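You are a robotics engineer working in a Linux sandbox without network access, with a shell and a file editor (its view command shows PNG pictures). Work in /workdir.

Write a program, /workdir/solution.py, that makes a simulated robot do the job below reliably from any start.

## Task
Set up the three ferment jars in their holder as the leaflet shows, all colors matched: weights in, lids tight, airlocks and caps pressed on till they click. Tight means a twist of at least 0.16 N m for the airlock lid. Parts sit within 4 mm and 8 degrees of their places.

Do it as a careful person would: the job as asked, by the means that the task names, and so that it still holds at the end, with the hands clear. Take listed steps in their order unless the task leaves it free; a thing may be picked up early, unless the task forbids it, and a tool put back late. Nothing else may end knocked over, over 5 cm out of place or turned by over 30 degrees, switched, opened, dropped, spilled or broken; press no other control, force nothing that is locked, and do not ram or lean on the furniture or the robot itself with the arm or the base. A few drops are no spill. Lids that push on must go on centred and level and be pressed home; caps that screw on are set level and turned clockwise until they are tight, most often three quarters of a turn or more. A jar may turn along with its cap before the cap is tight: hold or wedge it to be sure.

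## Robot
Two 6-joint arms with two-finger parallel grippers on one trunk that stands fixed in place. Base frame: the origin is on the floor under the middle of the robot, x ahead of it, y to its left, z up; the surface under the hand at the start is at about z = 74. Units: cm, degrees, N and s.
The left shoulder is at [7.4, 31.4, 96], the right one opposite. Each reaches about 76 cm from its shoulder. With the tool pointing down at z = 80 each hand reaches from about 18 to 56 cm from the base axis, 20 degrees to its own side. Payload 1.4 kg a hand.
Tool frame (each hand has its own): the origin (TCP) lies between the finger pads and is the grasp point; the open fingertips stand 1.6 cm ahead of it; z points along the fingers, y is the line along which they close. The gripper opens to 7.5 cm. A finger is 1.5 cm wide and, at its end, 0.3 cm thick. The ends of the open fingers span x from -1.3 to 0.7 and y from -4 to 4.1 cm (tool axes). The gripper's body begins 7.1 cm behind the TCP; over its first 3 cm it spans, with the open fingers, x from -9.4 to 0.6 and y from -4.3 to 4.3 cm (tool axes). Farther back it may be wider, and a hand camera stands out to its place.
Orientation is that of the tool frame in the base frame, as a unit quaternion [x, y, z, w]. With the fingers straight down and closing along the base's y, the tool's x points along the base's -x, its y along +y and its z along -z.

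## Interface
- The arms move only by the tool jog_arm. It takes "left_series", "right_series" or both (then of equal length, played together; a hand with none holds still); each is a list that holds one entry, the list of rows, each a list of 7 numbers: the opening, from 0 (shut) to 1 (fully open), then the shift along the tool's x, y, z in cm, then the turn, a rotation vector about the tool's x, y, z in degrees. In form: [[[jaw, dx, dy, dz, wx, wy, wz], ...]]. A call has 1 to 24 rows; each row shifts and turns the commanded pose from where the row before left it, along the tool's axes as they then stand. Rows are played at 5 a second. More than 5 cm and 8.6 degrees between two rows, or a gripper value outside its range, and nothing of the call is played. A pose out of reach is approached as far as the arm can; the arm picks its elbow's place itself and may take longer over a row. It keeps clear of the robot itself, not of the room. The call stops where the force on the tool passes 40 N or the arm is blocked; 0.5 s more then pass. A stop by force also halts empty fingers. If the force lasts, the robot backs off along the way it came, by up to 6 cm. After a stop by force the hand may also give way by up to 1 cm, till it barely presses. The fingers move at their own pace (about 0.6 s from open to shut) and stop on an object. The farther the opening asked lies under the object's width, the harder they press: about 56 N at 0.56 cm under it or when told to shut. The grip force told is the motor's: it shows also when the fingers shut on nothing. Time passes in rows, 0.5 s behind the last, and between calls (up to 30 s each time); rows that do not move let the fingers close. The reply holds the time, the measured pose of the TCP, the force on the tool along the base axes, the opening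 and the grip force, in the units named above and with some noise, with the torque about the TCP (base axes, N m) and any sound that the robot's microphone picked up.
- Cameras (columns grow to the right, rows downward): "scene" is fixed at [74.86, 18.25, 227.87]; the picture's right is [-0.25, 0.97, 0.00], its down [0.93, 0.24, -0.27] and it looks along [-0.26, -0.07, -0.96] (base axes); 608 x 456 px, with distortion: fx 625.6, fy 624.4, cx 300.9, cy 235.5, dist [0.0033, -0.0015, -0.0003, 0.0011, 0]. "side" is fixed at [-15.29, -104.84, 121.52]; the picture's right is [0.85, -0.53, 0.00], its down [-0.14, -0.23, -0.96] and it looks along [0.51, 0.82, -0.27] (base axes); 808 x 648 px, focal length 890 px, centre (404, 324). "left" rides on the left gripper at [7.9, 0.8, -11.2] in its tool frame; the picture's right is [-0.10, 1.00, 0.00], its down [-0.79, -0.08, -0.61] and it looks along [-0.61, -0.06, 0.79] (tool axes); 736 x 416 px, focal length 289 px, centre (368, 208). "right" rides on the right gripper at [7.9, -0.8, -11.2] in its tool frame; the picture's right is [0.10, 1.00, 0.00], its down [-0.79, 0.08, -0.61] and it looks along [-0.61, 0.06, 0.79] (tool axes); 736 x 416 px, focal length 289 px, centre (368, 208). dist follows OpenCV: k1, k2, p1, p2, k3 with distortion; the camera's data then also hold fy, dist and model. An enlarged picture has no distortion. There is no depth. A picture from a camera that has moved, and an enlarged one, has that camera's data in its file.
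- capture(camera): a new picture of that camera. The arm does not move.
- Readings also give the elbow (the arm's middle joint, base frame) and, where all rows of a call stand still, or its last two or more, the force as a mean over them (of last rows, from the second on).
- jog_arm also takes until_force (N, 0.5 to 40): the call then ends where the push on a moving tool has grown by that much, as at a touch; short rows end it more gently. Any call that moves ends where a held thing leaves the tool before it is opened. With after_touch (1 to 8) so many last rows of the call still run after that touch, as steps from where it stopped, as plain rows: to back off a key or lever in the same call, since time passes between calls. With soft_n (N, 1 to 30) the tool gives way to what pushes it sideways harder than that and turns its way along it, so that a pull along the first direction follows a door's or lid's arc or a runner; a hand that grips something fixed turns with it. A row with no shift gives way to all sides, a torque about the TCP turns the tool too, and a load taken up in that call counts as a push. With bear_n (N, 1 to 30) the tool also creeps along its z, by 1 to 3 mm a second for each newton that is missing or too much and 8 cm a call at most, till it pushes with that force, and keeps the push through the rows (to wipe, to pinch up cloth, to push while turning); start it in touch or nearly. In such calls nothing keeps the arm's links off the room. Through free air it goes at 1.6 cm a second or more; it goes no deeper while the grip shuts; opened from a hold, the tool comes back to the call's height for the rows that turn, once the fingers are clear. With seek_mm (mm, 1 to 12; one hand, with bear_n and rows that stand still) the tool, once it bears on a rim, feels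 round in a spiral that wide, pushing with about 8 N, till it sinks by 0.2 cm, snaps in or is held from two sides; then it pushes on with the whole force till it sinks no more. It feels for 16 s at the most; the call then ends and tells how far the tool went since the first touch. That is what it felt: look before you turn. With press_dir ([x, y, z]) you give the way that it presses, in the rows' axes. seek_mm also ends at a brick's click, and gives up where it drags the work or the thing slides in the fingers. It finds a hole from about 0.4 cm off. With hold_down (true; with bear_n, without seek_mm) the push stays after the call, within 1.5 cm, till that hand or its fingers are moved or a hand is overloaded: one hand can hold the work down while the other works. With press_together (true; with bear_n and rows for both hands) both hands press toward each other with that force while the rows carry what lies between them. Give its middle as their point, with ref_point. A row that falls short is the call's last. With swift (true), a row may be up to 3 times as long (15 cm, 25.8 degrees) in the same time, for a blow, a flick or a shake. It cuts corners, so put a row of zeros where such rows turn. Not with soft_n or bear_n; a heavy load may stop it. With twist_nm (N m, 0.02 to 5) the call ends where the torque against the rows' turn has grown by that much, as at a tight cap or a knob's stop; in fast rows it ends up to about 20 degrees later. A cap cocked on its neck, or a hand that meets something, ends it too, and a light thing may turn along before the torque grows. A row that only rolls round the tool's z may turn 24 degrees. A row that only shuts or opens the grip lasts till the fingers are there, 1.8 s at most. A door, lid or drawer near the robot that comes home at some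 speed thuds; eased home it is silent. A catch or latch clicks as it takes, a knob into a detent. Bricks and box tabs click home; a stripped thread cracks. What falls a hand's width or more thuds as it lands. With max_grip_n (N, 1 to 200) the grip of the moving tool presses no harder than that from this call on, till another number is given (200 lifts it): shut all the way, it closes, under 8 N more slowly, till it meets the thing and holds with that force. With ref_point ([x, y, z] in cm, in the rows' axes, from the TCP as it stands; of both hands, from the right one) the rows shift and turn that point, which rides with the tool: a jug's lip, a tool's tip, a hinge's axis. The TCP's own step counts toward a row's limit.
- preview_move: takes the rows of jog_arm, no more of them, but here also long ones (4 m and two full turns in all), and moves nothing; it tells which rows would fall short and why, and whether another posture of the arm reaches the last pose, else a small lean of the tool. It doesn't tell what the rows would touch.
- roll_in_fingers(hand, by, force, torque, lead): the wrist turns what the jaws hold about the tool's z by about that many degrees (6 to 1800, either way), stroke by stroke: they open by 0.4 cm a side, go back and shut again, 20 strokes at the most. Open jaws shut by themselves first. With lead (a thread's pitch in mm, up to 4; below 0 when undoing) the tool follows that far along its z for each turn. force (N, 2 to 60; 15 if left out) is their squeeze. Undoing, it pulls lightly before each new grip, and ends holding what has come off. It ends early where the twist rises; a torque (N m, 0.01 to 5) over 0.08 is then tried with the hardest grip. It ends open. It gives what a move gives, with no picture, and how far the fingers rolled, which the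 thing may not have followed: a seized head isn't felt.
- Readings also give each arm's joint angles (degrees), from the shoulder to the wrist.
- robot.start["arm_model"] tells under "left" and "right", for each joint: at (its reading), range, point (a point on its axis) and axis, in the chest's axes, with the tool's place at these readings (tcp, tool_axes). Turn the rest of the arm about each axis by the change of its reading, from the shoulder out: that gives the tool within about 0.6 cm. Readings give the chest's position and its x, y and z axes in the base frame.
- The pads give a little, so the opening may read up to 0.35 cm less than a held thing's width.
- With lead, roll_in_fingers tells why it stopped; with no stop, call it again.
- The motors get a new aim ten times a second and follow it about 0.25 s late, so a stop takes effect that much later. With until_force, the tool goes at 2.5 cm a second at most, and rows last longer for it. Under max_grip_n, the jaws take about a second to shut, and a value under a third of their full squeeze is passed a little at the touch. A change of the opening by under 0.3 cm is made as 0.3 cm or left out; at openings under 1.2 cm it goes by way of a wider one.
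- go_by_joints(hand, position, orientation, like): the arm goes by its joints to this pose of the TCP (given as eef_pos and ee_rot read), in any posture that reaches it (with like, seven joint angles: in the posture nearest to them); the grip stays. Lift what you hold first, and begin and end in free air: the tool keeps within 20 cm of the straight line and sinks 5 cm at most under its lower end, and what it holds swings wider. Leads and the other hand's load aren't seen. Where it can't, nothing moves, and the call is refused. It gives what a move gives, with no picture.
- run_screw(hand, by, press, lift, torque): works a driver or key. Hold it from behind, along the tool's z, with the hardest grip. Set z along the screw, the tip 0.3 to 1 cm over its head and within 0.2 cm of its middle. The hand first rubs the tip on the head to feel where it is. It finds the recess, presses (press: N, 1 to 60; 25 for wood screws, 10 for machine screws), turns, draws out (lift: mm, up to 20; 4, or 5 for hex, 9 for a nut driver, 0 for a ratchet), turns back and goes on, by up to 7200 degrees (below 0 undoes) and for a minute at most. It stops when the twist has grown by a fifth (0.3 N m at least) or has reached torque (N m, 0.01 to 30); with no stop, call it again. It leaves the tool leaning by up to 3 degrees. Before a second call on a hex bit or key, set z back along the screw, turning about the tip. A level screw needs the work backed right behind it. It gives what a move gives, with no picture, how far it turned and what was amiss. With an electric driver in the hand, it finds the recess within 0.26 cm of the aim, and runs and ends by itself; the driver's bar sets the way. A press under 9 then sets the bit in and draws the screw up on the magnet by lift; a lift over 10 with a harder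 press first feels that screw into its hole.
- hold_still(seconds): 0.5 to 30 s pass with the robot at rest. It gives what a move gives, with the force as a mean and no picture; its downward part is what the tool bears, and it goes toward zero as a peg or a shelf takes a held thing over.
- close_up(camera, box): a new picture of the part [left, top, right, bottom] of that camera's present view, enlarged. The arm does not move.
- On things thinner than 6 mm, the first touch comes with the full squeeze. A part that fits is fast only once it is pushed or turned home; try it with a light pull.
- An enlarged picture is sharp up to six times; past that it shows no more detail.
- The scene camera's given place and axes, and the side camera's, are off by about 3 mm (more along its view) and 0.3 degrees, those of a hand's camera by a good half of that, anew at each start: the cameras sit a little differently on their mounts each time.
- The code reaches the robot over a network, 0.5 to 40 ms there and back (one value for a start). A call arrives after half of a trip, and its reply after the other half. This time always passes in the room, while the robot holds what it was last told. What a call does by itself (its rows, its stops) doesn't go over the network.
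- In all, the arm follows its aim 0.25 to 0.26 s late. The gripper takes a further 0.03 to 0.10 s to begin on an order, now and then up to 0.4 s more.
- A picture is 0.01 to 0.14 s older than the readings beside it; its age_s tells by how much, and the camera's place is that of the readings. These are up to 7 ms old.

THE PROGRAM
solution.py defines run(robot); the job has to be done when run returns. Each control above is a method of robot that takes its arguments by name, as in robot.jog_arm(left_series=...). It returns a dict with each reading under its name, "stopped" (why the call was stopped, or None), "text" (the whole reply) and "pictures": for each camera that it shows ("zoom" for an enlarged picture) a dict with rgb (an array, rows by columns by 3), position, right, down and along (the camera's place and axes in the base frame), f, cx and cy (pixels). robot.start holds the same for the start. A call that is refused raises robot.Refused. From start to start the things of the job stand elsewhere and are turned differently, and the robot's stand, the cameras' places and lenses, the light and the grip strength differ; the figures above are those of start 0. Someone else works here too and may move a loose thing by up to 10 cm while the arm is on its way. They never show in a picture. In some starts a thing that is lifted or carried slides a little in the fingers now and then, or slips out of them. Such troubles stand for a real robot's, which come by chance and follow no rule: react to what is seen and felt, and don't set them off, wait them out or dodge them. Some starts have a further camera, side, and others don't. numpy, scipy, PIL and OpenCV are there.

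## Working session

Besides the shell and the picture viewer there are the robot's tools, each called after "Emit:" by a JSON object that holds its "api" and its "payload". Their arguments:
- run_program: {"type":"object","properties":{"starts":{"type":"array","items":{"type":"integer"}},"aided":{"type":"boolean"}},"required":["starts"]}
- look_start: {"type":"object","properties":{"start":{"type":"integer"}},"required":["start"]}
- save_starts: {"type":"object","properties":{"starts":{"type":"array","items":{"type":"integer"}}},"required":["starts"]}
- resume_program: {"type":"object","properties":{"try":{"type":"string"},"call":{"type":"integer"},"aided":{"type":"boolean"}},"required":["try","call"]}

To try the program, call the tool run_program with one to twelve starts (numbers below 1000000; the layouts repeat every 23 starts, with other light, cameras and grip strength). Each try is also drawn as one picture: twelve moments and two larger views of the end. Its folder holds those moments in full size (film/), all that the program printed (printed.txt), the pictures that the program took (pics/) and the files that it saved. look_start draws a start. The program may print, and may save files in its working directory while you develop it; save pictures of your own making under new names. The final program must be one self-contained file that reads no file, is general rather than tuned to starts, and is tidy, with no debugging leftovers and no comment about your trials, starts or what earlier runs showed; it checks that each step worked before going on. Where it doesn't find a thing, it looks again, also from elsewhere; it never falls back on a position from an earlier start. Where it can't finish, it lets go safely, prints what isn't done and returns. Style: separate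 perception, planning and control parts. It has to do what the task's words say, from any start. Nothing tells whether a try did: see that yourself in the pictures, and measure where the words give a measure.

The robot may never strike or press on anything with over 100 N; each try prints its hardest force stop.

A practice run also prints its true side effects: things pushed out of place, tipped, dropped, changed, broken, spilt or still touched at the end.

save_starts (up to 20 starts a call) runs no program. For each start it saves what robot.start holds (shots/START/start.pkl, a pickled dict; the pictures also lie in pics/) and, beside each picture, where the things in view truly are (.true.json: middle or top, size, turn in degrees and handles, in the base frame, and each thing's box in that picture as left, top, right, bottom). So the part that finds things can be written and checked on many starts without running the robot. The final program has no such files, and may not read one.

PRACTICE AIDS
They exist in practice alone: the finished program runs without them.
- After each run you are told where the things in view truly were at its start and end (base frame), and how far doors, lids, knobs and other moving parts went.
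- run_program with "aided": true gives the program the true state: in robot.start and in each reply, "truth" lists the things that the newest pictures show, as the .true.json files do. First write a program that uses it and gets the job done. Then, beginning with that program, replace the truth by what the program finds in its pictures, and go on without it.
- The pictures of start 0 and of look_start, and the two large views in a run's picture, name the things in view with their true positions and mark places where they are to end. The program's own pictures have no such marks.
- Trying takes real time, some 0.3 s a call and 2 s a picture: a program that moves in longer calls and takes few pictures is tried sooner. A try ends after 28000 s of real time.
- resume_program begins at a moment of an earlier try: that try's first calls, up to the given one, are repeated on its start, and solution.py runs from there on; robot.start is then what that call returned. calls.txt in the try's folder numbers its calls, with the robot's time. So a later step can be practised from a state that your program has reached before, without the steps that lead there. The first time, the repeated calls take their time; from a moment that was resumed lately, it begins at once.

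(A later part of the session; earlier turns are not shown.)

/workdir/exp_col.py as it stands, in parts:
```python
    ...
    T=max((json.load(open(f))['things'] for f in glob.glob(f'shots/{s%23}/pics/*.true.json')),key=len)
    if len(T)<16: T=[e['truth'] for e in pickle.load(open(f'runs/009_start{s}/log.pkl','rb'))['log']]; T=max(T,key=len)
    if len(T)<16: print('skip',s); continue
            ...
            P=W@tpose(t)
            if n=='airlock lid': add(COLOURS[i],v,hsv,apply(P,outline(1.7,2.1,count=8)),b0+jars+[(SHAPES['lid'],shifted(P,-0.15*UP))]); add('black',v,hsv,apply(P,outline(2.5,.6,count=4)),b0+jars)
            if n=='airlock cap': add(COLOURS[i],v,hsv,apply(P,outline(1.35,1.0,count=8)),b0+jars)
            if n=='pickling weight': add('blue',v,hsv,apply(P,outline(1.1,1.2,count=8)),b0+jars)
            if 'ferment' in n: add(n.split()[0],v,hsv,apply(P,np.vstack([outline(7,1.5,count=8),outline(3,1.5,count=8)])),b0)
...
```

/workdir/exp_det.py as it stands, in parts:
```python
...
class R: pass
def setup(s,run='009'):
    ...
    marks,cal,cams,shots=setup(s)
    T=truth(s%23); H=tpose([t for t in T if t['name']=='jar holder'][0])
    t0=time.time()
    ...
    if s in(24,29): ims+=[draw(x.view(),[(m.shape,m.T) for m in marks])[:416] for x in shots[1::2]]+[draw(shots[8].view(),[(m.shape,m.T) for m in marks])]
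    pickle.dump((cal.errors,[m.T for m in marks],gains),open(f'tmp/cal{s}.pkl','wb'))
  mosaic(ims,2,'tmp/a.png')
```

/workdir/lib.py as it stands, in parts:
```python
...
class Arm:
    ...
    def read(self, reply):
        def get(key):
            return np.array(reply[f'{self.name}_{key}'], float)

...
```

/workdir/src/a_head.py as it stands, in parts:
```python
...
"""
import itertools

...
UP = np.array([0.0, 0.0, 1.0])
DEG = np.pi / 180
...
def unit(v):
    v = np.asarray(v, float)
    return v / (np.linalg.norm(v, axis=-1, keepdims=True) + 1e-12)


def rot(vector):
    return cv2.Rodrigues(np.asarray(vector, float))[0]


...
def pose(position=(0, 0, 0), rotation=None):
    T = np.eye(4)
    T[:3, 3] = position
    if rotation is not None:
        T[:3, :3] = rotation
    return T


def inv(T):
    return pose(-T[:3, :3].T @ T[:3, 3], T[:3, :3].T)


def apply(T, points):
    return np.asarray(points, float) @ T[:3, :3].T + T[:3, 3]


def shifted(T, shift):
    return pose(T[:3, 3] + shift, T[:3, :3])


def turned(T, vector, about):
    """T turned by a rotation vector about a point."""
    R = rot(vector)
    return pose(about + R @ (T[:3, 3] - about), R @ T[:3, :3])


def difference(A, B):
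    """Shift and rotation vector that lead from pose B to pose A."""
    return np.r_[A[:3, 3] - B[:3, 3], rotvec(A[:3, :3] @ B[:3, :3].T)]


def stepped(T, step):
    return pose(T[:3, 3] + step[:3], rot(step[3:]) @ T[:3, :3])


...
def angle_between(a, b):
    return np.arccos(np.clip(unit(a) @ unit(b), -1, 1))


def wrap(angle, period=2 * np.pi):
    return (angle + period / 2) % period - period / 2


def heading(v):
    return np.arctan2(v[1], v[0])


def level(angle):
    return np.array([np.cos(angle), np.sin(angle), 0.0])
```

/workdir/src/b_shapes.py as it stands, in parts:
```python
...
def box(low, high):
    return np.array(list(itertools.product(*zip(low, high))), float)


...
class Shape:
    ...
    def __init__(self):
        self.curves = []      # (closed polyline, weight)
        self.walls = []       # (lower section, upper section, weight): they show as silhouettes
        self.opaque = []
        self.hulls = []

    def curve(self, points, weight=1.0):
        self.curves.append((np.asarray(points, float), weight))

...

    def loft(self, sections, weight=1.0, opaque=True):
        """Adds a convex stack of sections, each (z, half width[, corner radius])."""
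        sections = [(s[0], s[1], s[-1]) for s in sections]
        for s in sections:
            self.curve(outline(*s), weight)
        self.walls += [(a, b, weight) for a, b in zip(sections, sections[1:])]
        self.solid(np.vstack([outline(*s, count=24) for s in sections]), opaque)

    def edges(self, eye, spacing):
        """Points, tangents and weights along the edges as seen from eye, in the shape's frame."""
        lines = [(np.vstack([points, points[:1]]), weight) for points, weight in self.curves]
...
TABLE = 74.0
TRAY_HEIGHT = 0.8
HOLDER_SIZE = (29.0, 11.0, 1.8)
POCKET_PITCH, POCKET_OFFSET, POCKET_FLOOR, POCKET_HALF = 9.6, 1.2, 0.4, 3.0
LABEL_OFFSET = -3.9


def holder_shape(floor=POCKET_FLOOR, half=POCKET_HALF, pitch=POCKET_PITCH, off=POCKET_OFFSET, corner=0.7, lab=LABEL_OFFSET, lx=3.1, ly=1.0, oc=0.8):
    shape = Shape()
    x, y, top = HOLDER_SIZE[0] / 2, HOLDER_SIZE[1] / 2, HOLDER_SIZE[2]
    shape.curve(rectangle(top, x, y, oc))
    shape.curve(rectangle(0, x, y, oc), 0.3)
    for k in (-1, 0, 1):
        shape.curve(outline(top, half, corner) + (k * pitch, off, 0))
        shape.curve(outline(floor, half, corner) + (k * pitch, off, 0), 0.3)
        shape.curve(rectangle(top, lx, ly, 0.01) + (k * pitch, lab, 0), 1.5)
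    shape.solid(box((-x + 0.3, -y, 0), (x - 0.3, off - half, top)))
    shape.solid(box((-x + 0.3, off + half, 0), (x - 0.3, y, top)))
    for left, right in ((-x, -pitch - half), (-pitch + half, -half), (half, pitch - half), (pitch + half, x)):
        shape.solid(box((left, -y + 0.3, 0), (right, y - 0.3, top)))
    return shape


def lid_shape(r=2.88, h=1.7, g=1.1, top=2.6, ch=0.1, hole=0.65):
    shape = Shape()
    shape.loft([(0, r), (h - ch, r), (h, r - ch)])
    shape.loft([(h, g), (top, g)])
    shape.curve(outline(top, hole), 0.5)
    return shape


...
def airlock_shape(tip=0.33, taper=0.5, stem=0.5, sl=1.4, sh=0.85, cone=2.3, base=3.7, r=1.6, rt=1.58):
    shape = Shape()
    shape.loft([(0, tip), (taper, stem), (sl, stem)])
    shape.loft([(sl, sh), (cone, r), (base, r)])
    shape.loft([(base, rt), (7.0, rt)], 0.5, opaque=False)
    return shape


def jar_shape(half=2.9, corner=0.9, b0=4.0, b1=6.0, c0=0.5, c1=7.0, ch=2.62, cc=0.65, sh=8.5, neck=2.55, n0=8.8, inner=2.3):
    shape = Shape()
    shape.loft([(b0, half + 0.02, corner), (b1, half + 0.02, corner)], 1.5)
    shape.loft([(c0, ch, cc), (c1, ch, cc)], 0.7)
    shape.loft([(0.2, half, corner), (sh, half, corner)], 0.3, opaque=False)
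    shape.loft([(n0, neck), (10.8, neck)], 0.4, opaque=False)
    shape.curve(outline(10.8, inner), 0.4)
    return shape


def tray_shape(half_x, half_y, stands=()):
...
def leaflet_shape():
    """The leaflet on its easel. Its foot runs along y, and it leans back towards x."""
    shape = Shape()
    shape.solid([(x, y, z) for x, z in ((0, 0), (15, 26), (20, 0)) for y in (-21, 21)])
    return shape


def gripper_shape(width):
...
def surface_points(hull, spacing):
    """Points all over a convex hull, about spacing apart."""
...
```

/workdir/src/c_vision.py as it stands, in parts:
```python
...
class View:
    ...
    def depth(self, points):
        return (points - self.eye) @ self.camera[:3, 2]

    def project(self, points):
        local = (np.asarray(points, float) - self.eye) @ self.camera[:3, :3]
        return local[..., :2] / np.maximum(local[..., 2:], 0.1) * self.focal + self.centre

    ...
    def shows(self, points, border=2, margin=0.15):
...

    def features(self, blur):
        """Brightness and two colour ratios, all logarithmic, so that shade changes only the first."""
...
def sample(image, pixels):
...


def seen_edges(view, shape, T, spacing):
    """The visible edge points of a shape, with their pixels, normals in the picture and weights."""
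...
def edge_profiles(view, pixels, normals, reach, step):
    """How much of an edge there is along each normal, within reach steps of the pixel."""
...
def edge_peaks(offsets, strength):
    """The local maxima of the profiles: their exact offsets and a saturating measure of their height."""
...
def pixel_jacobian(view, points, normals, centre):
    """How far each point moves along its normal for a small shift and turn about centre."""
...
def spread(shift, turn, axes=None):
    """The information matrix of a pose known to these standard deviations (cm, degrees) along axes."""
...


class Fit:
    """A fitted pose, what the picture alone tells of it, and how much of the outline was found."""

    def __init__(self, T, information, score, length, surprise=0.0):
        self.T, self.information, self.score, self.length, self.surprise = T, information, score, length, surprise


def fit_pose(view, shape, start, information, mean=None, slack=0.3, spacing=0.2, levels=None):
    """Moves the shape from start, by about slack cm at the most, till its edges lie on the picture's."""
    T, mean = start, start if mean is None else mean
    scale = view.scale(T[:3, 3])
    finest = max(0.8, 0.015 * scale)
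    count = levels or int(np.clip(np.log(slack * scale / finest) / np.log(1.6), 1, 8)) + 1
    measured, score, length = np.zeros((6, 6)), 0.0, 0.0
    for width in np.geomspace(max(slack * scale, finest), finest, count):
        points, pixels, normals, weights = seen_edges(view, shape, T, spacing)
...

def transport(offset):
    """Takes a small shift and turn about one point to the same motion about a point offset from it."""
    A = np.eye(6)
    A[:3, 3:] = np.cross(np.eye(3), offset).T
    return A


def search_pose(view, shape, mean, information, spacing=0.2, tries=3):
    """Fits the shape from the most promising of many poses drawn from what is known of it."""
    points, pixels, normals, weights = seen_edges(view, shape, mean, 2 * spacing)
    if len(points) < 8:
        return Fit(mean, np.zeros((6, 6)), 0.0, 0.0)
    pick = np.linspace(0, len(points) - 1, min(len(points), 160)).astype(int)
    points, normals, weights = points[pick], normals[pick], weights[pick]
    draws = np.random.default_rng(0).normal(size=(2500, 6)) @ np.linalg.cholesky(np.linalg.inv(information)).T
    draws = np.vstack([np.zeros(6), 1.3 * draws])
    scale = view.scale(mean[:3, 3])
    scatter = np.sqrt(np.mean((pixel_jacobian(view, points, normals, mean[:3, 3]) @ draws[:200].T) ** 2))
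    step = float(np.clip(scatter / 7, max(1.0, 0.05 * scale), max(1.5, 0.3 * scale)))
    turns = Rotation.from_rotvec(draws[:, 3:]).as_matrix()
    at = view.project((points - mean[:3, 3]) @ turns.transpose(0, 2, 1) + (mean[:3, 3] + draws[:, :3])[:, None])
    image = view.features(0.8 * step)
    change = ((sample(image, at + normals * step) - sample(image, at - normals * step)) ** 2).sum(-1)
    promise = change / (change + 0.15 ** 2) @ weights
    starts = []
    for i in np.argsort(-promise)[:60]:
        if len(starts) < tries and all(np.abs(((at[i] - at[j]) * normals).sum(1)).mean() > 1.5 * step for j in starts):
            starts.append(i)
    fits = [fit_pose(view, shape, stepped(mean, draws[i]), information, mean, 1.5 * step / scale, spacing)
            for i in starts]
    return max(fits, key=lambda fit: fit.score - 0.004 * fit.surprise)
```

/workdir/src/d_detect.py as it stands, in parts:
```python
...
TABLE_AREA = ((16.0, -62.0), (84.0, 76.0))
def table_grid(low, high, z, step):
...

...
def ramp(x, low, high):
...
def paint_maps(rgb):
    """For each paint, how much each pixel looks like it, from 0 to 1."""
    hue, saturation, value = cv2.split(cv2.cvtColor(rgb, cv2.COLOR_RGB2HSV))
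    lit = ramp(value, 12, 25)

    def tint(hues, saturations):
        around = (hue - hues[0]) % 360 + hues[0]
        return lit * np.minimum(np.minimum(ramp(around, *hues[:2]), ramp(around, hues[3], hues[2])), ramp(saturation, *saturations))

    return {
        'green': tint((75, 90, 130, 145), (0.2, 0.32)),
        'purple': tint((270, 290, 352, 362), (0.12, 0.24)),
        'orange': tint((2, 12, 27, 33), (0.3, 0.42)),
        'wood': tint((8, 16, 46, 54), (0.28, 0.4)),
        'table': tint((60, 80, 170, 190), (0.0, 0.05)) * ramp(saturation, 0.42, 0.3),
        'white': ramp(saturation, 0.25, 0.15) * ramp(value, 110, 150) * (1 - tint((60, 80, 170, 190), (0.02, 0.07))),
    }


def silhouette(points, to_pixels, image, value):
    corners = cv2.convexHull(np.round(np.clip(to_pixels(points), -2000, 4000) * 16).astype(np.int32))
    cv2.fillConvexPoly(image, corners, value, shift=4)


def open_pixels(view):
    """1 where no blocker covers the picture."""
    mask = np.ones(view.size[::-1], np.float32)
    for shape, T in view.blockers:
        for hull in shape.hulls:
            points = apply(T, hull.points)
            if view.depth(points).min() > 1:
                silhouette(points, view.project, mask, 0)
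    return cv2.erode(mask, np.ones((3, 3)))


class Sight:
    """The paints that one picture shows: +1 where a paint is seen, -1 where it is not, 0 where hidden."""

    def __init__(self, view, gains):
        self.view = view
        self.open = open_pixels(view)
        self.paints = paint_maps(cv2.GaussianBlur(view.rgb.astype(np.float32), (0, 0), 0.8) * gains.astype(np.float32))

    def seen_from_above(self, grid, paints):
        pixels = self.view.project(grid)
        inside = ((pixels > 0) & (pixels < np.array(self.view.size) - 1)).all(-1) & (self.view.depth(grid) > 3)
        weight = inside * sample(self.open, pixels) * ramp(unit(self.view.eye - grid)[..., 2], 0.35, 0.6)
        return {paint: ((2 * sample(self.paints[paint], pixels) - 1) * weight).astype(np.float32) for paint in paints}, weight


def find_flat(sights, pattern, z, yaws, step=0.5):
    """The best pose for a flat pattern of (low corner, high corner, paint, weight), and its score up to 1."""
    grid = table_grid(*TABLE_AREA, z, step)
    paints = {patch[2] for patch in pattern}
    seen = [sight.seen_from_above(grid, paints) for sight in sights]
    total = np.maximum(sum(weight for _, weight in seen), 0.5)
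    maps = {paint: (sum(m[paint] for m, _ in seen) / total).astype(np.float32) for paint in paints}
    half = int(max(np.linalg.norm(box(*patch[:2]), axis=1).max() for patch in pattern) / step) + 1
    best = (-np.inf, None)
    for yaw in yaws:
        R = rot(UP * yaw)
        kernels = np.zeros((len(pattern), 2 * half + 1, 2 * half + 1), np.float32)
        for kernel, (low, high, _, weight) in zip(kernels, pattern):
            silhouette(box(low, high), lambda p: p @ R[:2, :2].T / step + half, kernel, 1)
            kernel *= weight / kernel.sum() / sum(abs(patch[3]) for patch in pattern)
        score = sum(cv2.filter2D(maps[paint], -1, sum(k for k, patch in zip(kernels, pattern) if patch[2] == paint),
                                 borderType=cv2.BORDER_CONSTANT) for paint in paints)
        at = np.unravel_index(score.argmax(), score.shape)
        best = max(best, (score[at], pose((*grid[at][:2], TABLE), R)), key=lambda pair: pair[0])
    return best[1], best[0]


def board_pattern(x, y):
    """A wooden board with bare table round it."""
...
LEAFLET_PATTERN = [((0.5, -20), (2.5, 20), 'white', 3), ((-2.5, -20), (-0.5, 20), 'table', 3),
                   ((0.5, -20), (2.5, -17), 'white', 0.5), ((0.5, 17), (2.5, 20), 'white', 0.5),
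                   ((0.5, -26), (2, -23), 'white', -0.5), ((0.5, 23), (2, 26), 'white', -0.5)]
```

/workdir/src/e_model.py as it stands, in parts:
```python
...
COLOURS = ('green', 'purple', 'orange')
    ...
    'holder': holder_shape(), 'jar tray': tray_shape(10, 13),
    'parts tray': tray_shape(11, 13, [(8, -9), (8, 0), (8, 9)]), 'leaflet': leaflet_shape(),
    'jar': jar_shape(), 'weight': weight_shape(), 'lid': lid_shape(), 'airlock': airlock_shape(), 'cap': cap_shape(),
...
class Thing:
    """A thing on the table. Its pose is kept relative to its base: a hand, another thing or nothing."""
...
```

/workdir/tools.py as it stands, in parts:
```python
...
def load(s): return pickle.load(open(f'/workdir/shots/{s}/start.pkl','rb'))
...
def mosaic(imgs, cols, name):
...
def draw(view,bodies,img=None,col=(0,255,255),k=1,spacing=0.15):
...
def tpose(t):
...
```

View /workdir/tmp/a.png

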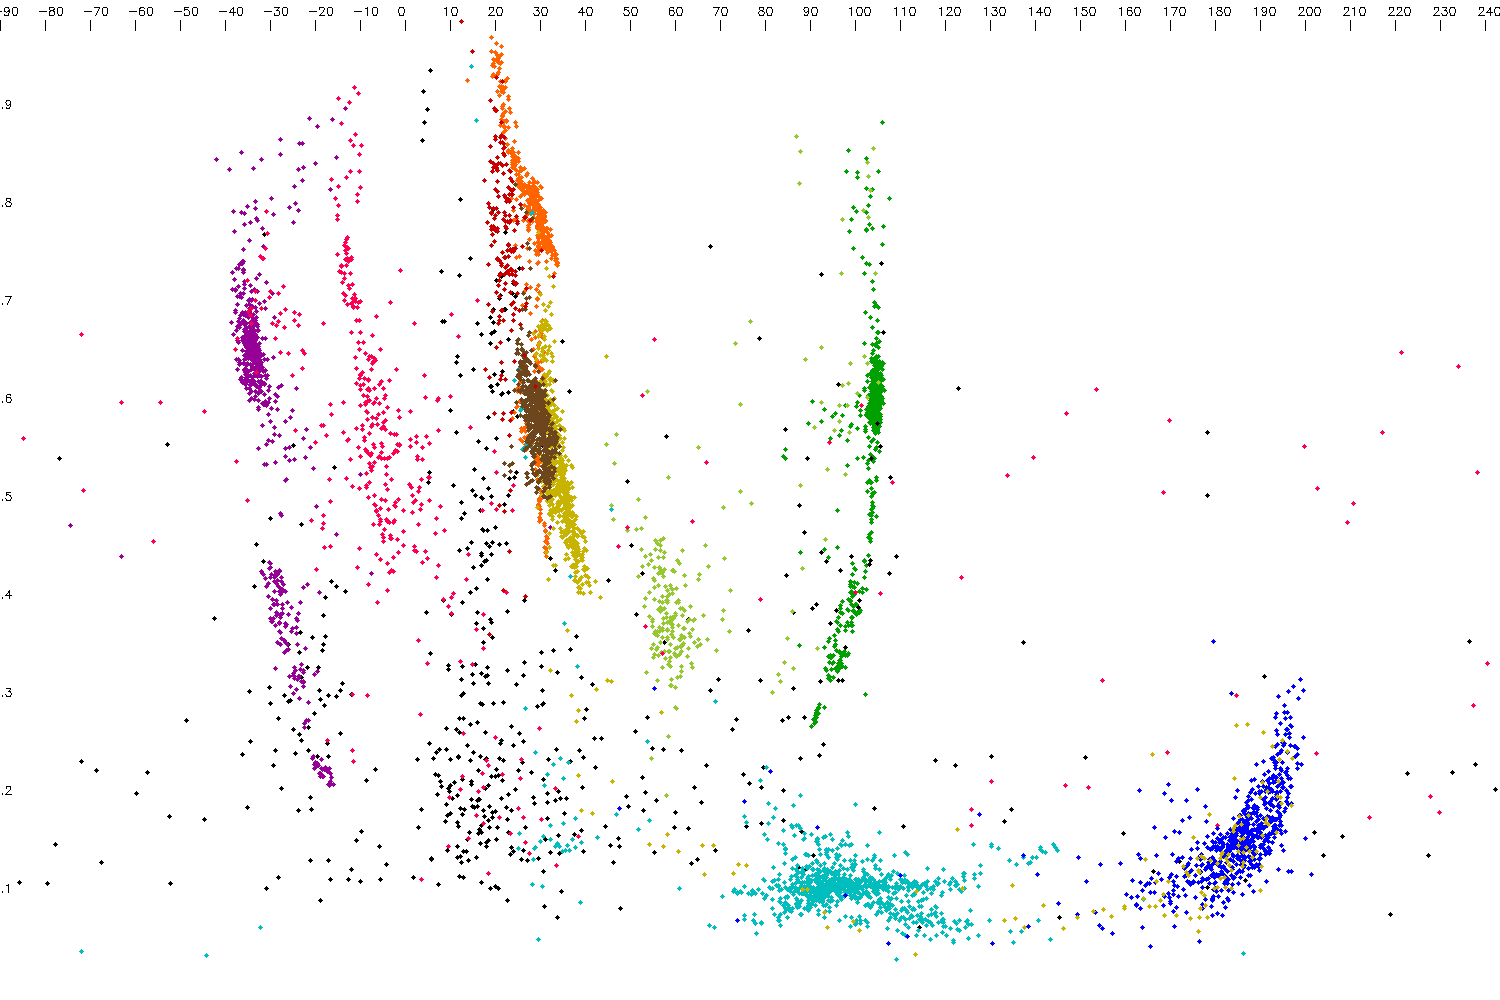

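```bash
cd /workdir && python3 - <<'E'
s=open('src/c_vision.py').read()
i=s.index('def fit_pose('); j=s.index('def transport(')
s=s[:i]+'''class EdgeMatch:
    """The edges that one picture has near those of a shape, looked for at a sharpness of width cm."""

    def __init__(self, view, shape, T, width, spacing):
        self.view, self.spacing = view, spacing
        points, self.pixels, self.normals, self.weights = seen_edges(view, shape, T, spacing)
        self.local = apply(inv(T), points)
        scale = view.scale(T[:3, 3])
        self.width = max(width * scale, 0.8)
        self.noise = max(self.width, 0.03 * scale) ** 2 * max(1.0, 1.0 / spacing)
        if len(points):
            step = max(0.64, 0.012 * scale, self.width / 3)
            reach = int(3 * self.width / step) + 2
            self.at, self.height = edge_peaks(*edge_profiles(view, self.pixels, self.normals, reach, step))

    def pull(self, T):
        """The information that these edges give on the pose, their pull on it, and the length of them found."""
        points = apply(T, self.local)
        gaps = self.at - ((self.view.project(points) - self.pixels) * self.normals).sum(1)[:, None]
        match = self.height * np.exp(-0.5 * (gaps / self.width) ** 2)
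        total = match.sum(1)
        J = pixel_jacobian(self.view, points, self.normals, T[:3, 3])
        weighted = J.T * self.weights * total / (total + 0.15) / self.noise
        return weighted @ J, weighted @ ((match * gaps).sum(1) / (total + 1e-9)), self.weights @ match.max(1) * self.spacing


def fit_pose(views, shape, start, information, mean=None, slack=0.3, spacing=0.2):
    """Moves the shape from start, by about slack cm at the most, till its edges lie on the pictures'."""
    T, mean = start, start if mean is None else mean
    finest = max(0.8 / max(view.scale(T[:3, 3]) for view in views), 0.015)
    count = int(np.clip(np.log(slack / finest) / np.log(1.6), 1, 8)) + 1
    for width in np.geomspace(max(slack, finest), finest, count):
        matches = [match for match in (EdgeMatch(view, shape, T, width, spacing) for view in views) if len(match.local) >= 8]
        if not matches:
            return Fit(T)
        for _ in range(4):
            measured, pull, found = (sum(terms) for terms in zip(*(match.pull(T) for match in matches)))
            T = stepped(T, np.linalg.solve(measured + information, pull + information @ difference(mean, T)))
    length = sum(match.weights.sum() for match in matches) * spacing
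    off = difference(T, mean)
    return Fit(T, measured, found / length, length, off @ information @ off)


'''+s[j:]
s=s.replace('''    def __init__(self, T, information, score, length, surprise=0.0):
        self.T, self.information, self.score, self.length, self.surprise = T, information, score, length, surprise
''','''    def __init__(self, T, information=np.zeros((6, 6)), score=0.0, length=0.0, surprise=0.0):
        self.T, self.information, self.score, self.length, self.surprise = T, information, score, length, surprise
        self.merit = score - 0.004 * surprise
''')
i=s.index('def search_pose(')
s=s[:i]+'''def search_pose(views, shape, mean, information, spacing=0.2, tries=3):
    """Fits the shape from the most promising of many poses drawn from what is known of it."""
    draws = np.random.default_rng(0).normal(size=(2000, 6)) @ np.linalg.cholesky(np.linalg.inv(information)).T
    draws = np.vstack([np.zeros(6), 1.3 * draws])
    turns = Rotation.from_rotvec(draws[:, 3:]).as_matrix().transpose(0, 2, 1)
    promise, shifts, slack = 0, [], 0
    for view in views:
        points, pixels, normals, weights = seen_edges(view, shape, mean, 2 * spacing)
        if len(points) < 8:
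            continue
        pick = np.linspace(0, len(points) - 1, min(len(points), 60 + 100 // len(views))).astype(int)
        at = view.project((points[pick] - mean[:3, 3]) @ turns + (mean[:3, 3] + draws[:, :3])[:, None])
        scale = view.scale(mean[:3, 3])
        shifts.append(((at - pixels[pick]) * normals[pick]).sum(-1) / scale)
        step = float(np.clip(shifts[-1].std() / 7, max(1 / scale, 0.05), max(1.5 / scale, 0.3)))
        image, across = view.features(0.8 * step * scale), normals[pick] * step * scale
        change = ((sample(image, at + across) - sample(image, at - across)) ** 2).sum(-1)
        promise = promise + change / (change + 0.15 ** 2) @ weights[pick] * len(points) / len(pick)
        slack = max(slack, 1.5 * step)
    if not shifts:
        return Fit(mean)
    shifts, starts = np.hstack(shifts), []
    for i in np.argsort(-promise)[:60]:
        if len(starts) < tries and all(np.abs(shifts[i] - shifts[j]).mean() > slack for j in starts):
            starts.append(i)
    fits = [fit_pose(views, shape, stepped(mean, draws[i]), information, mean, slack, spacing) for i in starts]
    return max(fits, key=lambda fit: fit.merit)
'''
open('src/c_vision.py','w').write(s)

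s=open('src/b_shapes.py').read()
s=s.replace('''        self.hulls = []

''','''        self.hulls = []
        self.paints = []      # (points, paint): convex regions, each drawn over those before it

''',1)
s=s.replace('''    def loft(self, sections, weight=1.0, opaque=True):''','''    def loft(self, sections, weight=1.0, opaque=True, paint=None):''')
s=s.replace('''for s in sections]), opaque)
''','''for s in sections]), opaque)
        if paint:
            self.paints.append((self.hulls[-1].points, paint))
''')
s=s.replace('''(k * pitch, lab, 0), 1.5)
''','''(k * pitch, lab, 0), 1.5)
        shape.paints.append((shape.curves[-1][0], 'label'))
''')
s=s.replace("shape.loft([(0, r), (h - ch, r), (h, r - ch)])","shape.loft([(0, r), (h - ch, r), (h, r - ch)], paint='own')")
s=s.replace("shape.loft([(h, g), (top, g)])","shape.loft([(h, g), (top, g)], paint='black')")
s=s.replace("(h - ch, r), (h, r - ch)])\n    shape.loft([(h, k), (top - kc, k), (top, k - kc)])","(h - ch, r), (h, r - ch)], paint='blue')\n    shape.loft([(h, k), (top - kc, k), (top, k - kc)], paint='blue')")
s=s.replace('''    shape.loft([(0, tip), (taper, stem), (sl, stem)])
    shape.loft([(sl, sh), (cone, r), (base, r)])
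    shape.loft([(base, rt), (7.0, rt)], 0.5, opaque=False)
''','''    shape.loft([(base, rt), (7.0, rt)], 0.5, opaque=False, paint='clear')
    shape.loft([(0, tip), (taper, stem), (sl, stem)], paint='own')
    shape.loft([(sl, sh), (cone, r), (base, r)], paint='own')
''')
s=s.replace("corner)], 1.5)","corner)], 1.5, paint='own')").replace("cc)], 0.7)","cc)], 0.7, paint='own')")
s=s.replace('''for y in (-21, 21)])
''','''for y in (-21, 21)])
    shape.curve([(0, -21, 0.1), (0, 21, 0.1), (15, 21, 26), (15, -21, 26)])
    shape.paints.append((box((0, -21, 0), (1, 21, 1)) @ [[14, 0, 24.3], [0, 1, 0], [0, 0, 0]] + (0.9, 0, 1.6), 'print'))
''')
open('src/b_shapes.py','w').write(s)

s=open('src/d_detect.py').read()
i=s.index("    return {\n        'green'"); j=s.index('def silhouette')
s=s[:i]+'''    table = tint((55, 70, 150, 175), (0.0, 0.04)) * ramp(saturation, 0.32, 0.22)
    vivid = ramp(saturation + 0.001 * (value - 180) - 0.012 * (hue - 30), 0.62, 0.72)
    glaring = ramp(value, 215, 240) * ramp(hue, 35, 32)
    orange = tint((4, 12, 36, 40), (0.36, 0.44)) * np.maximum(vivid, glaring)
    return {
        'green': tint((74, 86, 130, 145), (0.2, 0.3)), 'green jar': tint((44, 52, 130, 145), (0.2, 0.3)),
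        'purple': tint((280, 300, 350, 362), (0.13, 0.22)), 'purple jar': tint((280, 300, 368, 378), (0.2, 0.35)),
        'orange': orange, 'orange jar': np.maximum(orange, tint((4, 12, 24, 28), (0.45, 0.58))),
        'blue': tint((135, 170, 220, 250), (0.04, 0.1)),
        'black': ramp(value, 110, 70) * ramp(saturation * value, 45, 25),
        'clear': ramp(saturation, 0.42, 0.3) * (1 - table),
        'wood': tint((8, 16, 46, 54), (0.28, 0.4)),
        'table': tint((55, 70, 190, 205), (0.0, 0.04)) * ramp(saturation, 0.36, 0.26),
        'white': ramp(saturation, 0.33, 0.25) * ramp(value, 70, 110) * (1 - table),
    }


'''+s[j:]
i=s.index('def open_pixels'); j=s.index('def find_flat')
s=s[:i]+'''class Sight:
    """The paints that one shot shows, and which of its pixels are not yet accounted for."""

    def __init__(self, shot, gains):
        self.shot = shot
        rgb = cv2.GaussianBlur(shot.view().rgb.astype(np.float32), (0, 0), 0.8)
        self.paints = paint_maps(rgb * gains.astype(np.float32))
        self.account_for(())

    def account_for(self, things):
        self.view = view = self.shot.view()
        regions = [apply(T, hull.points) for shape, T in view.blockers for hull in shape.hulls]
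        regions += [apply(thing.T, points) for thing in things for points, paint in thing.shape.paints if paint != 'clear']
        mask = np.ones(view.size[::-1], np.float32)
        for points in regions:
            if view.depth(points).min() > 1:
                silhouette(points, view.project, mask, 0)
        self.open = cv2.erode(mask, np.ones((5, 5)))

    def seen_from_above(self, grid, paints):
        """For each paint, on a level grid: +1 where it is seen, -1 where it is not, 0 where hidden."""
        pixels = self.view.project(grid)
        inside = ((pixels > 0) & (pixels < np.array(self.view.size) - 1)).all(-1) & (self.view.depth(grid) > 3)
        weight = (inside * sample(self.open, pixels) * ramp(unit(self.view.eye - grid)[..., 2], 0.3, 0.65)).astype(np.float32)
        return {paint: (2 * sample(self.paints[paint], pixels) - 1) * weight for paint in paints}, weight


def merged_from_above(sights, grid, paints):
    seen = [sight.seen_from_above(grid, paints) for sight in sights]
    total = np.maximum(sum(weight for _, weight in seen), 0.5)
    return {paint: sum(maps[paint] for maps, _ in seen) / total for paint in paints}


def correlate(image, kernel):
    return cv2.filter2D(image, -1, kernel.astype(np.float32), borderType=cv2.BORDER_CONSTANT)


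'''+s[j:]
s=s.replace('''    seen = [sight.seen_from_above(grid, paints) for sight in sights]
    total = np.maximum(sum(weight for _, weight in seen), 0.5)
    maps = {paint: (sum(m[paint] for m, _ in seen) / total).astype(np.float32) for paint in paints}
    half''','''    maps = merged_from_above(sights, grid, paints)
    half''')
s=s.replace('''cv2.filter2D(maps[paint], -1, sum(k for k, patch in zip(kernels, pattern) if patch[2] == paint),
                                 borderType=cv2.BORDER_CONSTANT) for paint in paints)''','''correlate(maps[paint], sum(k for k, patch in zip(kernels, pattern) if patch[2] == paint))
                    for paint in paints)''').replace('yaws, step=0.5','yaws, step=0.7')
s+='''

def own_paint(thing):
    return 'blue' if thing.kind == 'weight' else thing.colour + ' jar' * (thing.kind == 'jar')


def colour_spots(sights, paint, z, count):
    """The places at that height with the most of a paint that is not yet accounted for."""
    grid = table_grid(*TABLE_AREA, z, 0.5)
    amount = sum(np.maximum(sight.seen_from_above(grid, [paint])[0][paint], 0) for sight in sights)
    amount = cv2.GaussianBlur(amount, (0, 0), 2.4) - 0.8 * cv2.GaussianBlur(amount, (0, 0), 8)
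    spots = []
    while len(spots) < count and amount.max() > 0.05:
        spots.append(grid[np.unravel_index(amount.argmax(), amount.shape)])
        amount[np.linalg.norm(grid - spots[-1], axis=-1) < 3.2] = 0
    return spots


def match_paints(sights, thing, poses, spot, reach, step=0.25):
    """Slides the thing from each pose, by up to reach, to where its paints match. Gives (score, pose) for each."""
    own, near = own_paint(thing), int(reach / step)
    half = int((4 + np.ptp(thing.shape.extent[:, 2]) * 0.55) / step)
    grid = table_grid(spot[:2] - (half + near) * step, spot[:2] + (half + near) * step, spot[2], step)
    names = [own if paint == 'own' else paint for _, paint in thing.shape.paints]
    total, area = np.zeros((2, len(poses), 2 * near + 1, 2 * near + 1))
    for sight in sights:
        maps, weight = sight.seen_from_above(grid, set(names))
        eye = sight.view.eye
        if weight[half:-half, half:-half].max() < 0.1:
            continue

        def to_cells(points):
            flat = eye + (points - eye) * (spot[2] - eye[2]) / np.minimum(points[:, 2:] - eye[2], -1)
            return (flat - spot)[:, :2] / step + half

        def summed(image, kernel):
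            return cv2.matchTemplate(image, kernel.astype(np.float32), cv2.TM_CCORR) * step ** 2 * unit(eye - spot)[2]

        for k, T in enumerate(poses):
            drawn = np.zeros((2 * half + 1,) * 2, np.uint8)
            for (points, _), name in zip(thing.shape.paints, names):
                silhouette(apply(T, points), to_cells, drawn, names.index(name) + 1)
            shares = {name: (drawn == names.index(name) + 1) * (0.3 if name == 'clear' else 1) for name in names}
            around = (cv2.dilate(drawn, np.ones((7, 7))) > 0) & (drawn == 0)
            score = sum(summed(maps[name], share) for name, share in shares.items())
            score = score - summed(np.maximum(maps[own], 0), around)
            seen = summed(weight, sum(shares.values()))
            if sight.shot.hand is None:
                seen = seen * ramp(score / (seen + 0.1), -0.6, -0.2)
                score = np.maximum(score, -0.2 * seen)
            total[k] += score
            area[k] += seen
    results = []
    for T, score in zip(poses, total / (area + 0.25 * thing.shape.radius ** 2 * np.pi)):
        row, column = np.unravel_index(score.argmax(), score.shape)
        results.append((score[row, column], shifted(T, np.array([column - near, row - near, 0]) * step)))
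    return results
'''
open('src/d_detect.py','w').write(s)
s=open('src/b_shapes.py').read()
s=s.replace('''    def curve(self''','''    @functools.cached_property
    def extent(self):
        return np.vstack([hull.points for hull in self.hulls])

    @functools.cached_property
    def radius(self):
        return np.abs(self.extent[:, :2]).max()

    @functools.cached_property
    def middle(self):
        return np.array([0, 0, self.extent[:, 2].max() / 2])

    @functools.cached_property
    def skin(self):
        return np.vstack([surface_points(hull, 0.45) for hull in self.hulls])

    def curve(self''',1)
open('src/b_shapes.py','w').write(s)
s=open('src/a_head.py').read().replace('import itertools','import functools\nimport itertools'); open('src/a_head.py','w').write(s)
E
cat >> src/e_model.py <<'E'


def ground_height(points, boards):
    """The height of the table, or of the tray or holder, under each point."""
    height = np.full(points.shape[:-1], TABLE)
    for board in boards:
        x, y, top = BOARD_SIZES[board.kind]
        inside = (np.abs(apply(inv(board.T), points)[..., :2]) < (x / 2, y / 2)).all(-1)
        height = np.where(inside, TABLE + top, height)
    return height


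def resting_pose(shape, T, boards):
    """The pose near T in which the thing's middle lies lowest: level, or tipped over the edge of a board."""
    middle = apply(T, shape.middle)
    points = apply(T, shape.skin) - middle
    points = points[points[:, 2] < points[:, 2].min() + 1.3]
    tips = np.array([np.zeros(3)] + [level(a * DEG) * tip * DEG for tip in range(3, 25, 3) for a in range(0, 360, 20)])
    moved = points @ Rotation.from_rotvec(tips).as_matrix().transpose(0, 2, 1)
    heights = (ground_height(moved + middle, boards) - moved[..., 2]).max(1)
    best = (heights + 0.1 * np.linalg.norm(tips, axis=1)).argmin()
    return shifted(turned(T, tips[best], middle), UP * (heights[best] - middle[2]))


def candidate_poses(thing, spot, floor):
    """The ways in which a thing may lie with its coloured part at that spot."""
    if thing.kind == 'airlock':
        turns = [rot(UP * yaw * DEG) @ rot((0, 90 * DEG, 0)) for yaw in range(0, 360, 15)]
        return [pose(np.r_[spot[:2], floor + thing.shape.radius] - 2.5 * R[:, 2], R) for R in turns]
    yaws = range(0, 90, 15) if thing.kind == 'jar' else [0]
    return [pose((*spot[:2], floor), rot(UP * yaw * DEG)) for yaw in yaws]


def pose_doubt(thing, T, shift, height, tilt, spin):
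    """The information matrix for a thing at about T. A round thing's turn about its axis is left alone."""
    if thing.kind != 'airlock' or T[2, 2] > 0.7:
        turn = spread(1, (tilt, tilt, spin if thing.kind == 'jar' else 0.5), T[:3, :3])[3:, 3:]
    else:
        aside = unit(np.cross(UP, T[:3, 2]))
        turn = spread(1, (tilt, spin, 0.5), np.column_stack([aside, np.cross(T[:3, 2], aside), T[:3, 2]]))[3:, 3:]
    information = spread((shift, shift, height), 1)
    information[3:, 3:] = turn
    lever = transport(T[:3, :3] @ thing.shape.middle)
    return lever.T @ information @ lever


def find_part(sights, thing, known):
    """Looks for a thing among what the known things leave unexplained. Gives its pose and a score up to 1."""
    boards = [other for other in known if other.kind in BOARD_SIZES]
    for sight in sights:
        sight.account_for(known)
    z = TABLE + {'jar': 5.0, 'airlock': 2.4}.get(thing.kind, 1.6)
    matches = []
    for spot in colour_spots(sights, own_paint(thing), z, 4):
        matches += match_paints(sights, thing, candidate_poses(thing, spot, ground_height(spot, boards)), spot, 2.0)
    matches = [(score, T, False) for score, T in matches]
    for tray in boards if thing.kind == 'airlock' else ():
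        for x, y in STANDS if tray.kind == 'parts tray' else ():
            T = tray.T @ pose((x, y, STAND_SEAT))
            matches += [(*match, True) for match in match_paints(sights, thing, [T], T[:3, 3] + 3 * UP, 0.3)]
    matches.sort(key=lambda match: -match[0])
    guesses = []
    for score, T, in_stand in matches[:8]:
        nudges = [] if in_stand else [np.zeros(3)] + [0.6 * level(a * DEG) for a in range(0, 360, 90)]
        for rest in [shifted(resting_pose(thing.shape, shifted(T, nudge), boards), -nudge) for nudge in nudges] or [T]:
            gaps = [np.abs(difference(rest, other)) / np.r_[1.5, 1.5, 0.5, [8 * DEG] * 2, 25 * DEG] for _, other in guesses]
            if score > max(0.1, matches[0][0] - 0.15) and len(guesses) < 5 and all(gap.max() > 1 for gap in gaps):
                guesses.append((score, rest))
    best = (0.0, None)
    for score, T in guesses:
        views = clearest_views([sight.shot.view(known) for sight in sights], thing.shape, T)
        fit = search_pose(views, thing.shape, T, pose_doubt(thing, T, 0.35, 0.15, 3, 7), 0.3, 1)
        best = max(best, ((score + fit.merit) / 2, fit.T), key=lambda pair: pair[0])
    return best[::-1]


def clearest_views(views, shape, T, count=4):
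    """The views that show the most of a shape, in the most detail."""
    points = apply(T, shape.extent[::3])
    worth = [view.shows(points).mean() ** 2 * view.scale(T[:3, 3]) for view in views]
    return [views[i] for i in np.argsort(worth)[::-1][:count] if worth[i] >= 0.3 * max(worth)]
E
python3 - <<'E'
s=open('/workdir/src/e_model.py').read()
s=s.replace("tray_shape(11, 13, [(8, -9), (8, 0), (8, 9)])","tray_shape(11, 13, STANDS)")
open('/workdir/src/e_model.py','w').write(s)
s=open('/workdir/src/b_shapes.py').read()
s=s.replace("LABEL_OFFSET = -3.9\n","LABEL_OFFSET = -3.9\nBOARD_SIZES = {'holder': HOLDER_SIZE, 'jar tray': (20.0, 26.0, TRAY_HEIGHT), 'parts tray': (22.0, 26.0, TRAY_HEIGHT)}\nSTANDS, STAND_SEAT = ((8, -9), (8, 0), (8, 9)), 1.2\n")
open('/workdir/src/b_shapes.py','w').write(s)
E
sh build.sh; cat > exp_parts.py <<'E'
from exp_det import *
def named(T):
    cnt={}; out={}
    for t in T:
        n=t['name']; i=cnt[n]=cnt.get(n,-1)+1
        if 'ferment' in n: out[('jar',COLOURS[['cabbage','beet','carrot'].index(n.split()[0])])]=t
        elif n!='jar holder': out[({'pickling weight':'weight','airlock lid':'lid','airlock':'airlock','airlock cap':'cap'}[n],COLOURS[i])]=t
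    return out
for s in map(int,sys.argv[1:]):
    marks,cal,cams,shots=setup(s); err,Ts,gains=pickle.load(open(f'tmp/cal{s}.pkl','rb'))
    for n in err: cal.errors[n][:]=err[n]
    for m,T in zip(marks,Ts): m.T=T
    T=max([e['truth'] for e in pickle.load(open(f'runs/009_start{s}/log.pkl','rb'))['log']],key=len); W=Ts[0]@inv(tpose(T[0])); N=named(T)
    t0=time.time(); S=[Sight(x,gains[x.camera.name]) for x in shots]
    leaf=Thing('leaflet'); leaf.T,a=find_flat(S[3:],LEAFLET_PATTERN,74.3,np.arange(-30,31,3)*DEG)
    f=search_pose([x.view() for x in shots[6:]],leaf.shape,leaf.T,spread((.5,1,.05),(.1,.1,2)),1.0); leaf.T=f.T
    print(s,'leaf %.2f %.2f'%(a,f.score),(inv(marks[2].T)@leaf.T)[:2,3],round(heading(leaf.T[:3,0])/DEG,1))
    known=marks+[leaf]; o=[]
    for kind in('jar','weight','lid','cap','airlock'):
        for c in COLOURS:
            th=Thing(kind,c); th.T,a=find_part(S,th,known)
            if th.T is None: o.append(f'{th} NONE'); continue
            known.append(th); m=apply(inv(W)@th.T,th.shape.middle)
            t=min([t for k,t in N.items() if k[0]==kind],key=lambda t:np.linalg.norm(t['centre']-m))
            e=np.linalg.norm(m-t['centre']); tl=angle_between(th.T[:3,2],UP)/DEG-t['tilt']; ye=wrap(heading(th.T[:3,0])/DEG-t['yaw'],90) if kind=='jar' else (wrap(heading(th.T[:3,2])/DEG-t['yaw'],360) if t['tilt']>60 else 0)
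            o.append('%s%s %.2f/%.1f/%.0f/%.0f%s'%(kind[0],c[0],a,e,tl,ye,'!!' if e>.6 or abs(tl)>6 else ''))
    print('  ',*o,'t=%.1f'%(time.time()-t0))
    mosaic([draw(x.view(),[(m.shape,m.T) for m in known])[:416] for x in (shots[1],shots[3],shots[4],shots[7],shots[6],shots[8])],2,'tmp/a.png')
E
python3 exp_parts.py 23 24 25 27 28 29 32 33
```

```text
23 leaf 0.77 0.49 [20.48 -1.57] 0.4
   jg 0.30/0.5/4/9 jp 0.32/0.8/3/-2!! jo 0.42/1.0/1/0!! wg 0.32/0.8/1/0!! wp 0.28/1.1/1/0!! wo 0.23/0.1/-1/0 lg 0.50/0.6/2/0!! lp 0.46/0.5/6/0 lo 0.44/0.6/5/0!! cg 0.54/0.2/3/0 cp 0.52/0.6/3/0 co 0.64/0.1/4/0 ag 0.39/2.4/1/-144!! purple airlock NONE orange airlock NONE t=40.8
24 leaf 0.96 0.58 [20.19 -3.19] 0.8
   jg 0.41/0.2/1/2 jp 0.32/0.2/3/2 jo 0.50/0.3/-4/-1 wg 0.40/0.2/0/0 wp 0.38/0.2/3/0 orange weight NONE lg 0.55/0.2/2/0 lp 0.61/0.2/3/0 lo 0.56/0.1/5/0 cg 0.53/0.1/5/0 cp 0.54/0.2/1/0 co 0.64/0.3/1/0 ag 0.41/0.5/2/-88 purple airlock NONE ao 0.46/0.5/-2/-96 t=37.4
25 leaf 0.82 0.63 [17.44 -2.86] 0.7
   jg 0.34/0.1/-3/2 jp 0.36/0.1/2/1 jo 0.55/0.3/1/-2 wg 0.35/0.4/1/0 wp 0.34/0.4/1/0 wo 0.33/0.2/1/0 lg 0.51/0.3/2/0 lp 0.52/0.2/1/0 lo 0.55/0.1/2/0 cg 0.55/0.1/4/0 cp 0.50/0.2/4/0 co 0.63/0.1/3/0 ag 0.29/0.4/1/96 ap 0.32/0.1/-3/-86 orange airlock NONE t=42.4
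27 leaf 0.77 0.56 [18.88 -7.06] -2.3
   jg 0.43/0.4/1/-1 jp 0.37/0.2/4/-1 jo 0.52/0.2/2/-0 wg 0.50/0.4/2/0 wp 0.47/0.3/2/0 wo 0.43/0.3/0/0 lg 0.53/0.3/3/0 lp 0.58/0.3/3/0 lo 0.53/0.3/4/0 cg 0.58/0.3/1/0 cp 0.52/0.3/1/0 co 0.50/0.2/1/0 ag 0.35/1.0/6/178!! ap 0.22/0.6/7/-86!! ao 0.50/0.5/1/-89 t=40.5
28 leaf 0.95 0.63 [17.07  3.47] 2.1
   jg 0.50/0.4/-3/0 jp 0.33/0.2/-1/-1 jo 0.42/0.3/-1/6 wg 0.39/0.4/-0/0 wp 0.35/0.4/2/0 wo 0.31/0.4/1/0 lg 0.55/0.2/2/0 lp 0.58/0.2/3/0 lo 0.55/0.1/3/0 cg 0.54/0.2/2/0 cp 0.56/0.2/3/0 co 0.52/0.1/1/0 ag 0.31/56.3/-1/-123!! ap 0.30/0.2/-2/-92 ao 0.40/0.6/1/-90!! t=39.2
29 leaf 0.66 0.39 [ 18.75 -13.55] -3.4
   jg 0.40/0.2/-0/3 jp 0.40/0.2/2/1 jo 0.44/0.1/-1/-2 wg 0.50/0.1/2/0 wp 0.43/0.2/1/0 wo 0.41/0.1/2/0 lg 0.54/0.5/1/0 lp 0.57/0.3/2/0 lo 0.58/0.4/3/0 cg 0.55/0.4/2/0 cp 0.56/0.5/1/0 co 0.60/0.4/2/0 ag 0.36/1.8/-4/161!! ap 0.39/0.8/-2/-89!! orange airlock NONE t=35.9
32 leaf 0.65 0.61 [14.32 -2.18] 1.2
   jg 0.38/0.3/2/-2 jp 0.34/0.2/-2/-6 jo 0.47/0.3/0/-5 wg 0.43/0.3/1/0 wp 0.43/0.3/-1/0 wo 0.41/0.2/2/0 lg 0.45/0.3/4/0 lp 0.63/0.3/2/0 lo 0.41/0.2/3/0 cg 0.52/0.3/1/0 cp 0.50/0.3/2/0 co 0.65/0.2/3/0 ag 0.25/2.0/-7/146!! purple airlock NONE orange airlock NONE t=45.6
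33 leaf 0.57 0.63 [18.6  -9.53] -2.2
   jg 0.44/0.4/1/-2 jp 0.40/0.2/1/-2 jo 0.48/0.4/-9/-3!! wg 0.48/0.4/1/0 wp 0.47/0.4/1/0 wo 0.45/0.1/0/0 lg 0.56/0.3/3/0 lp 0.53/0.4/1/0 lo 0.54/0.2/4/0 cg 0.56/0.3/3/0 cp 0.62/0.3/2/0 co 0.56/0.2/-2/0 ag 0.30/3.3/-4/150!! ap 0.46/0.3/-1/88 orange airlock NONE t=44.0
```

```bash
cd /workdir && python3 -m cProfile -s tottime exp_parts.py 23 | head -22; cat > /tmp/m.py <<'E'
import sys; sys.path.insert(0,'/workdir')
from exp_det import *
s=23
marks,cal,cams,shots=setup(s); err,Ts,gains=pickle.load(open(f'tmp/cal{s}.pkl','rb'))
ims=[]; A=np.array(Image.open('tmp/a.png'))
for k,x in enumerate((shots[1],shots[3],shots[4],shots[7])):
    P=Sight(x,gains[x.camera.name]).paints; im=0
    for n,c in dict(green=(0,200,0),purple=(200,0,200),orange=(255,120,0),blue=(0,60,255),clear=(60,60,60),wood=(40,30,0)).items(): im=im+P[n][...,None]*c
    ims+=[A[k//2*416:k//2*416+416,k%2*736:k%2*736+736],np.clip(im,0,255).astype('u1')[:416]]
mosaic(ims,2,'tmp/b.png')
E
python3 /tmp/m.py
```

```text
23 leaf 0.77 0.49 [20.48 -1.57] 0.4
   jg 0.30/0.5/4/9 jp 0.32/0.8/3/-2!! jo 0.42/1.0/1/0!! wg 0.32/0.8/1/0!! wp 0.28/1.1/1/0!! wo 0.23/0.1/-1/0 lg 0.50/0.6/2/0!! lp 0.46/0.5/6/0 lo 0.44/0.6/5/0!! cg 0.54/0.2/3/0 cp 0.52/0.6/3/0 co 0.64/0.1/4/0 ag 0.39/2.4/1/-144!! purple airlock NONE orange airlock NONE t=46.5
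         3379704 function calls (3360729 primitive calls) in 54.089 seconds

   Ordered by: internal time

   ncalls  tottime  percall  cumtime  percall filename:lineno(function)
    10015    8.226    0.001    8.226    0.001 {matchTemplate}
    77014    4.516    0.000    4.516    0.000 {method 'reduce' of 'numpy.ufunc' objects}
    25831    3.067    0.000    3.088    0.000 lib.py:47(apply)
     6432    2.878    0.000    2.898    0.000 lib.py:364(project)
       18    2.826    0.157    3.481    0.193 lib.py:327(surface_points)
    16140    2.257    0.000    3.117    0.000 lib.py:131(hides)
     2863    2.102    0.001    2.102    0.001 {remap}
      480    2.029    0.004    6.391    0.013 lib.py:844(ground_height)
       27    1.765    0.065   13.911    0.515 lib.py:508(search_pose)
       38    1.611    0.042    1.611    0.042 {method 'encode' of 'ImagingEncoder' objects}
      420    1.585    0.004   12.042    0.029 lib.py:854(resting_pose)
      483    0.797    0.002    3.822    0.008 lib.py:185(edges)
    19015    0.757    0.000    1.006    0.000 _index_tricks_impl.py:344(__getitem__)
       69    0.741    0.011   13.603    0.197 lib.py:683(match_paints)
        6    0.661    0.110    2.015    0.336 tools.py:32(draw)
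```

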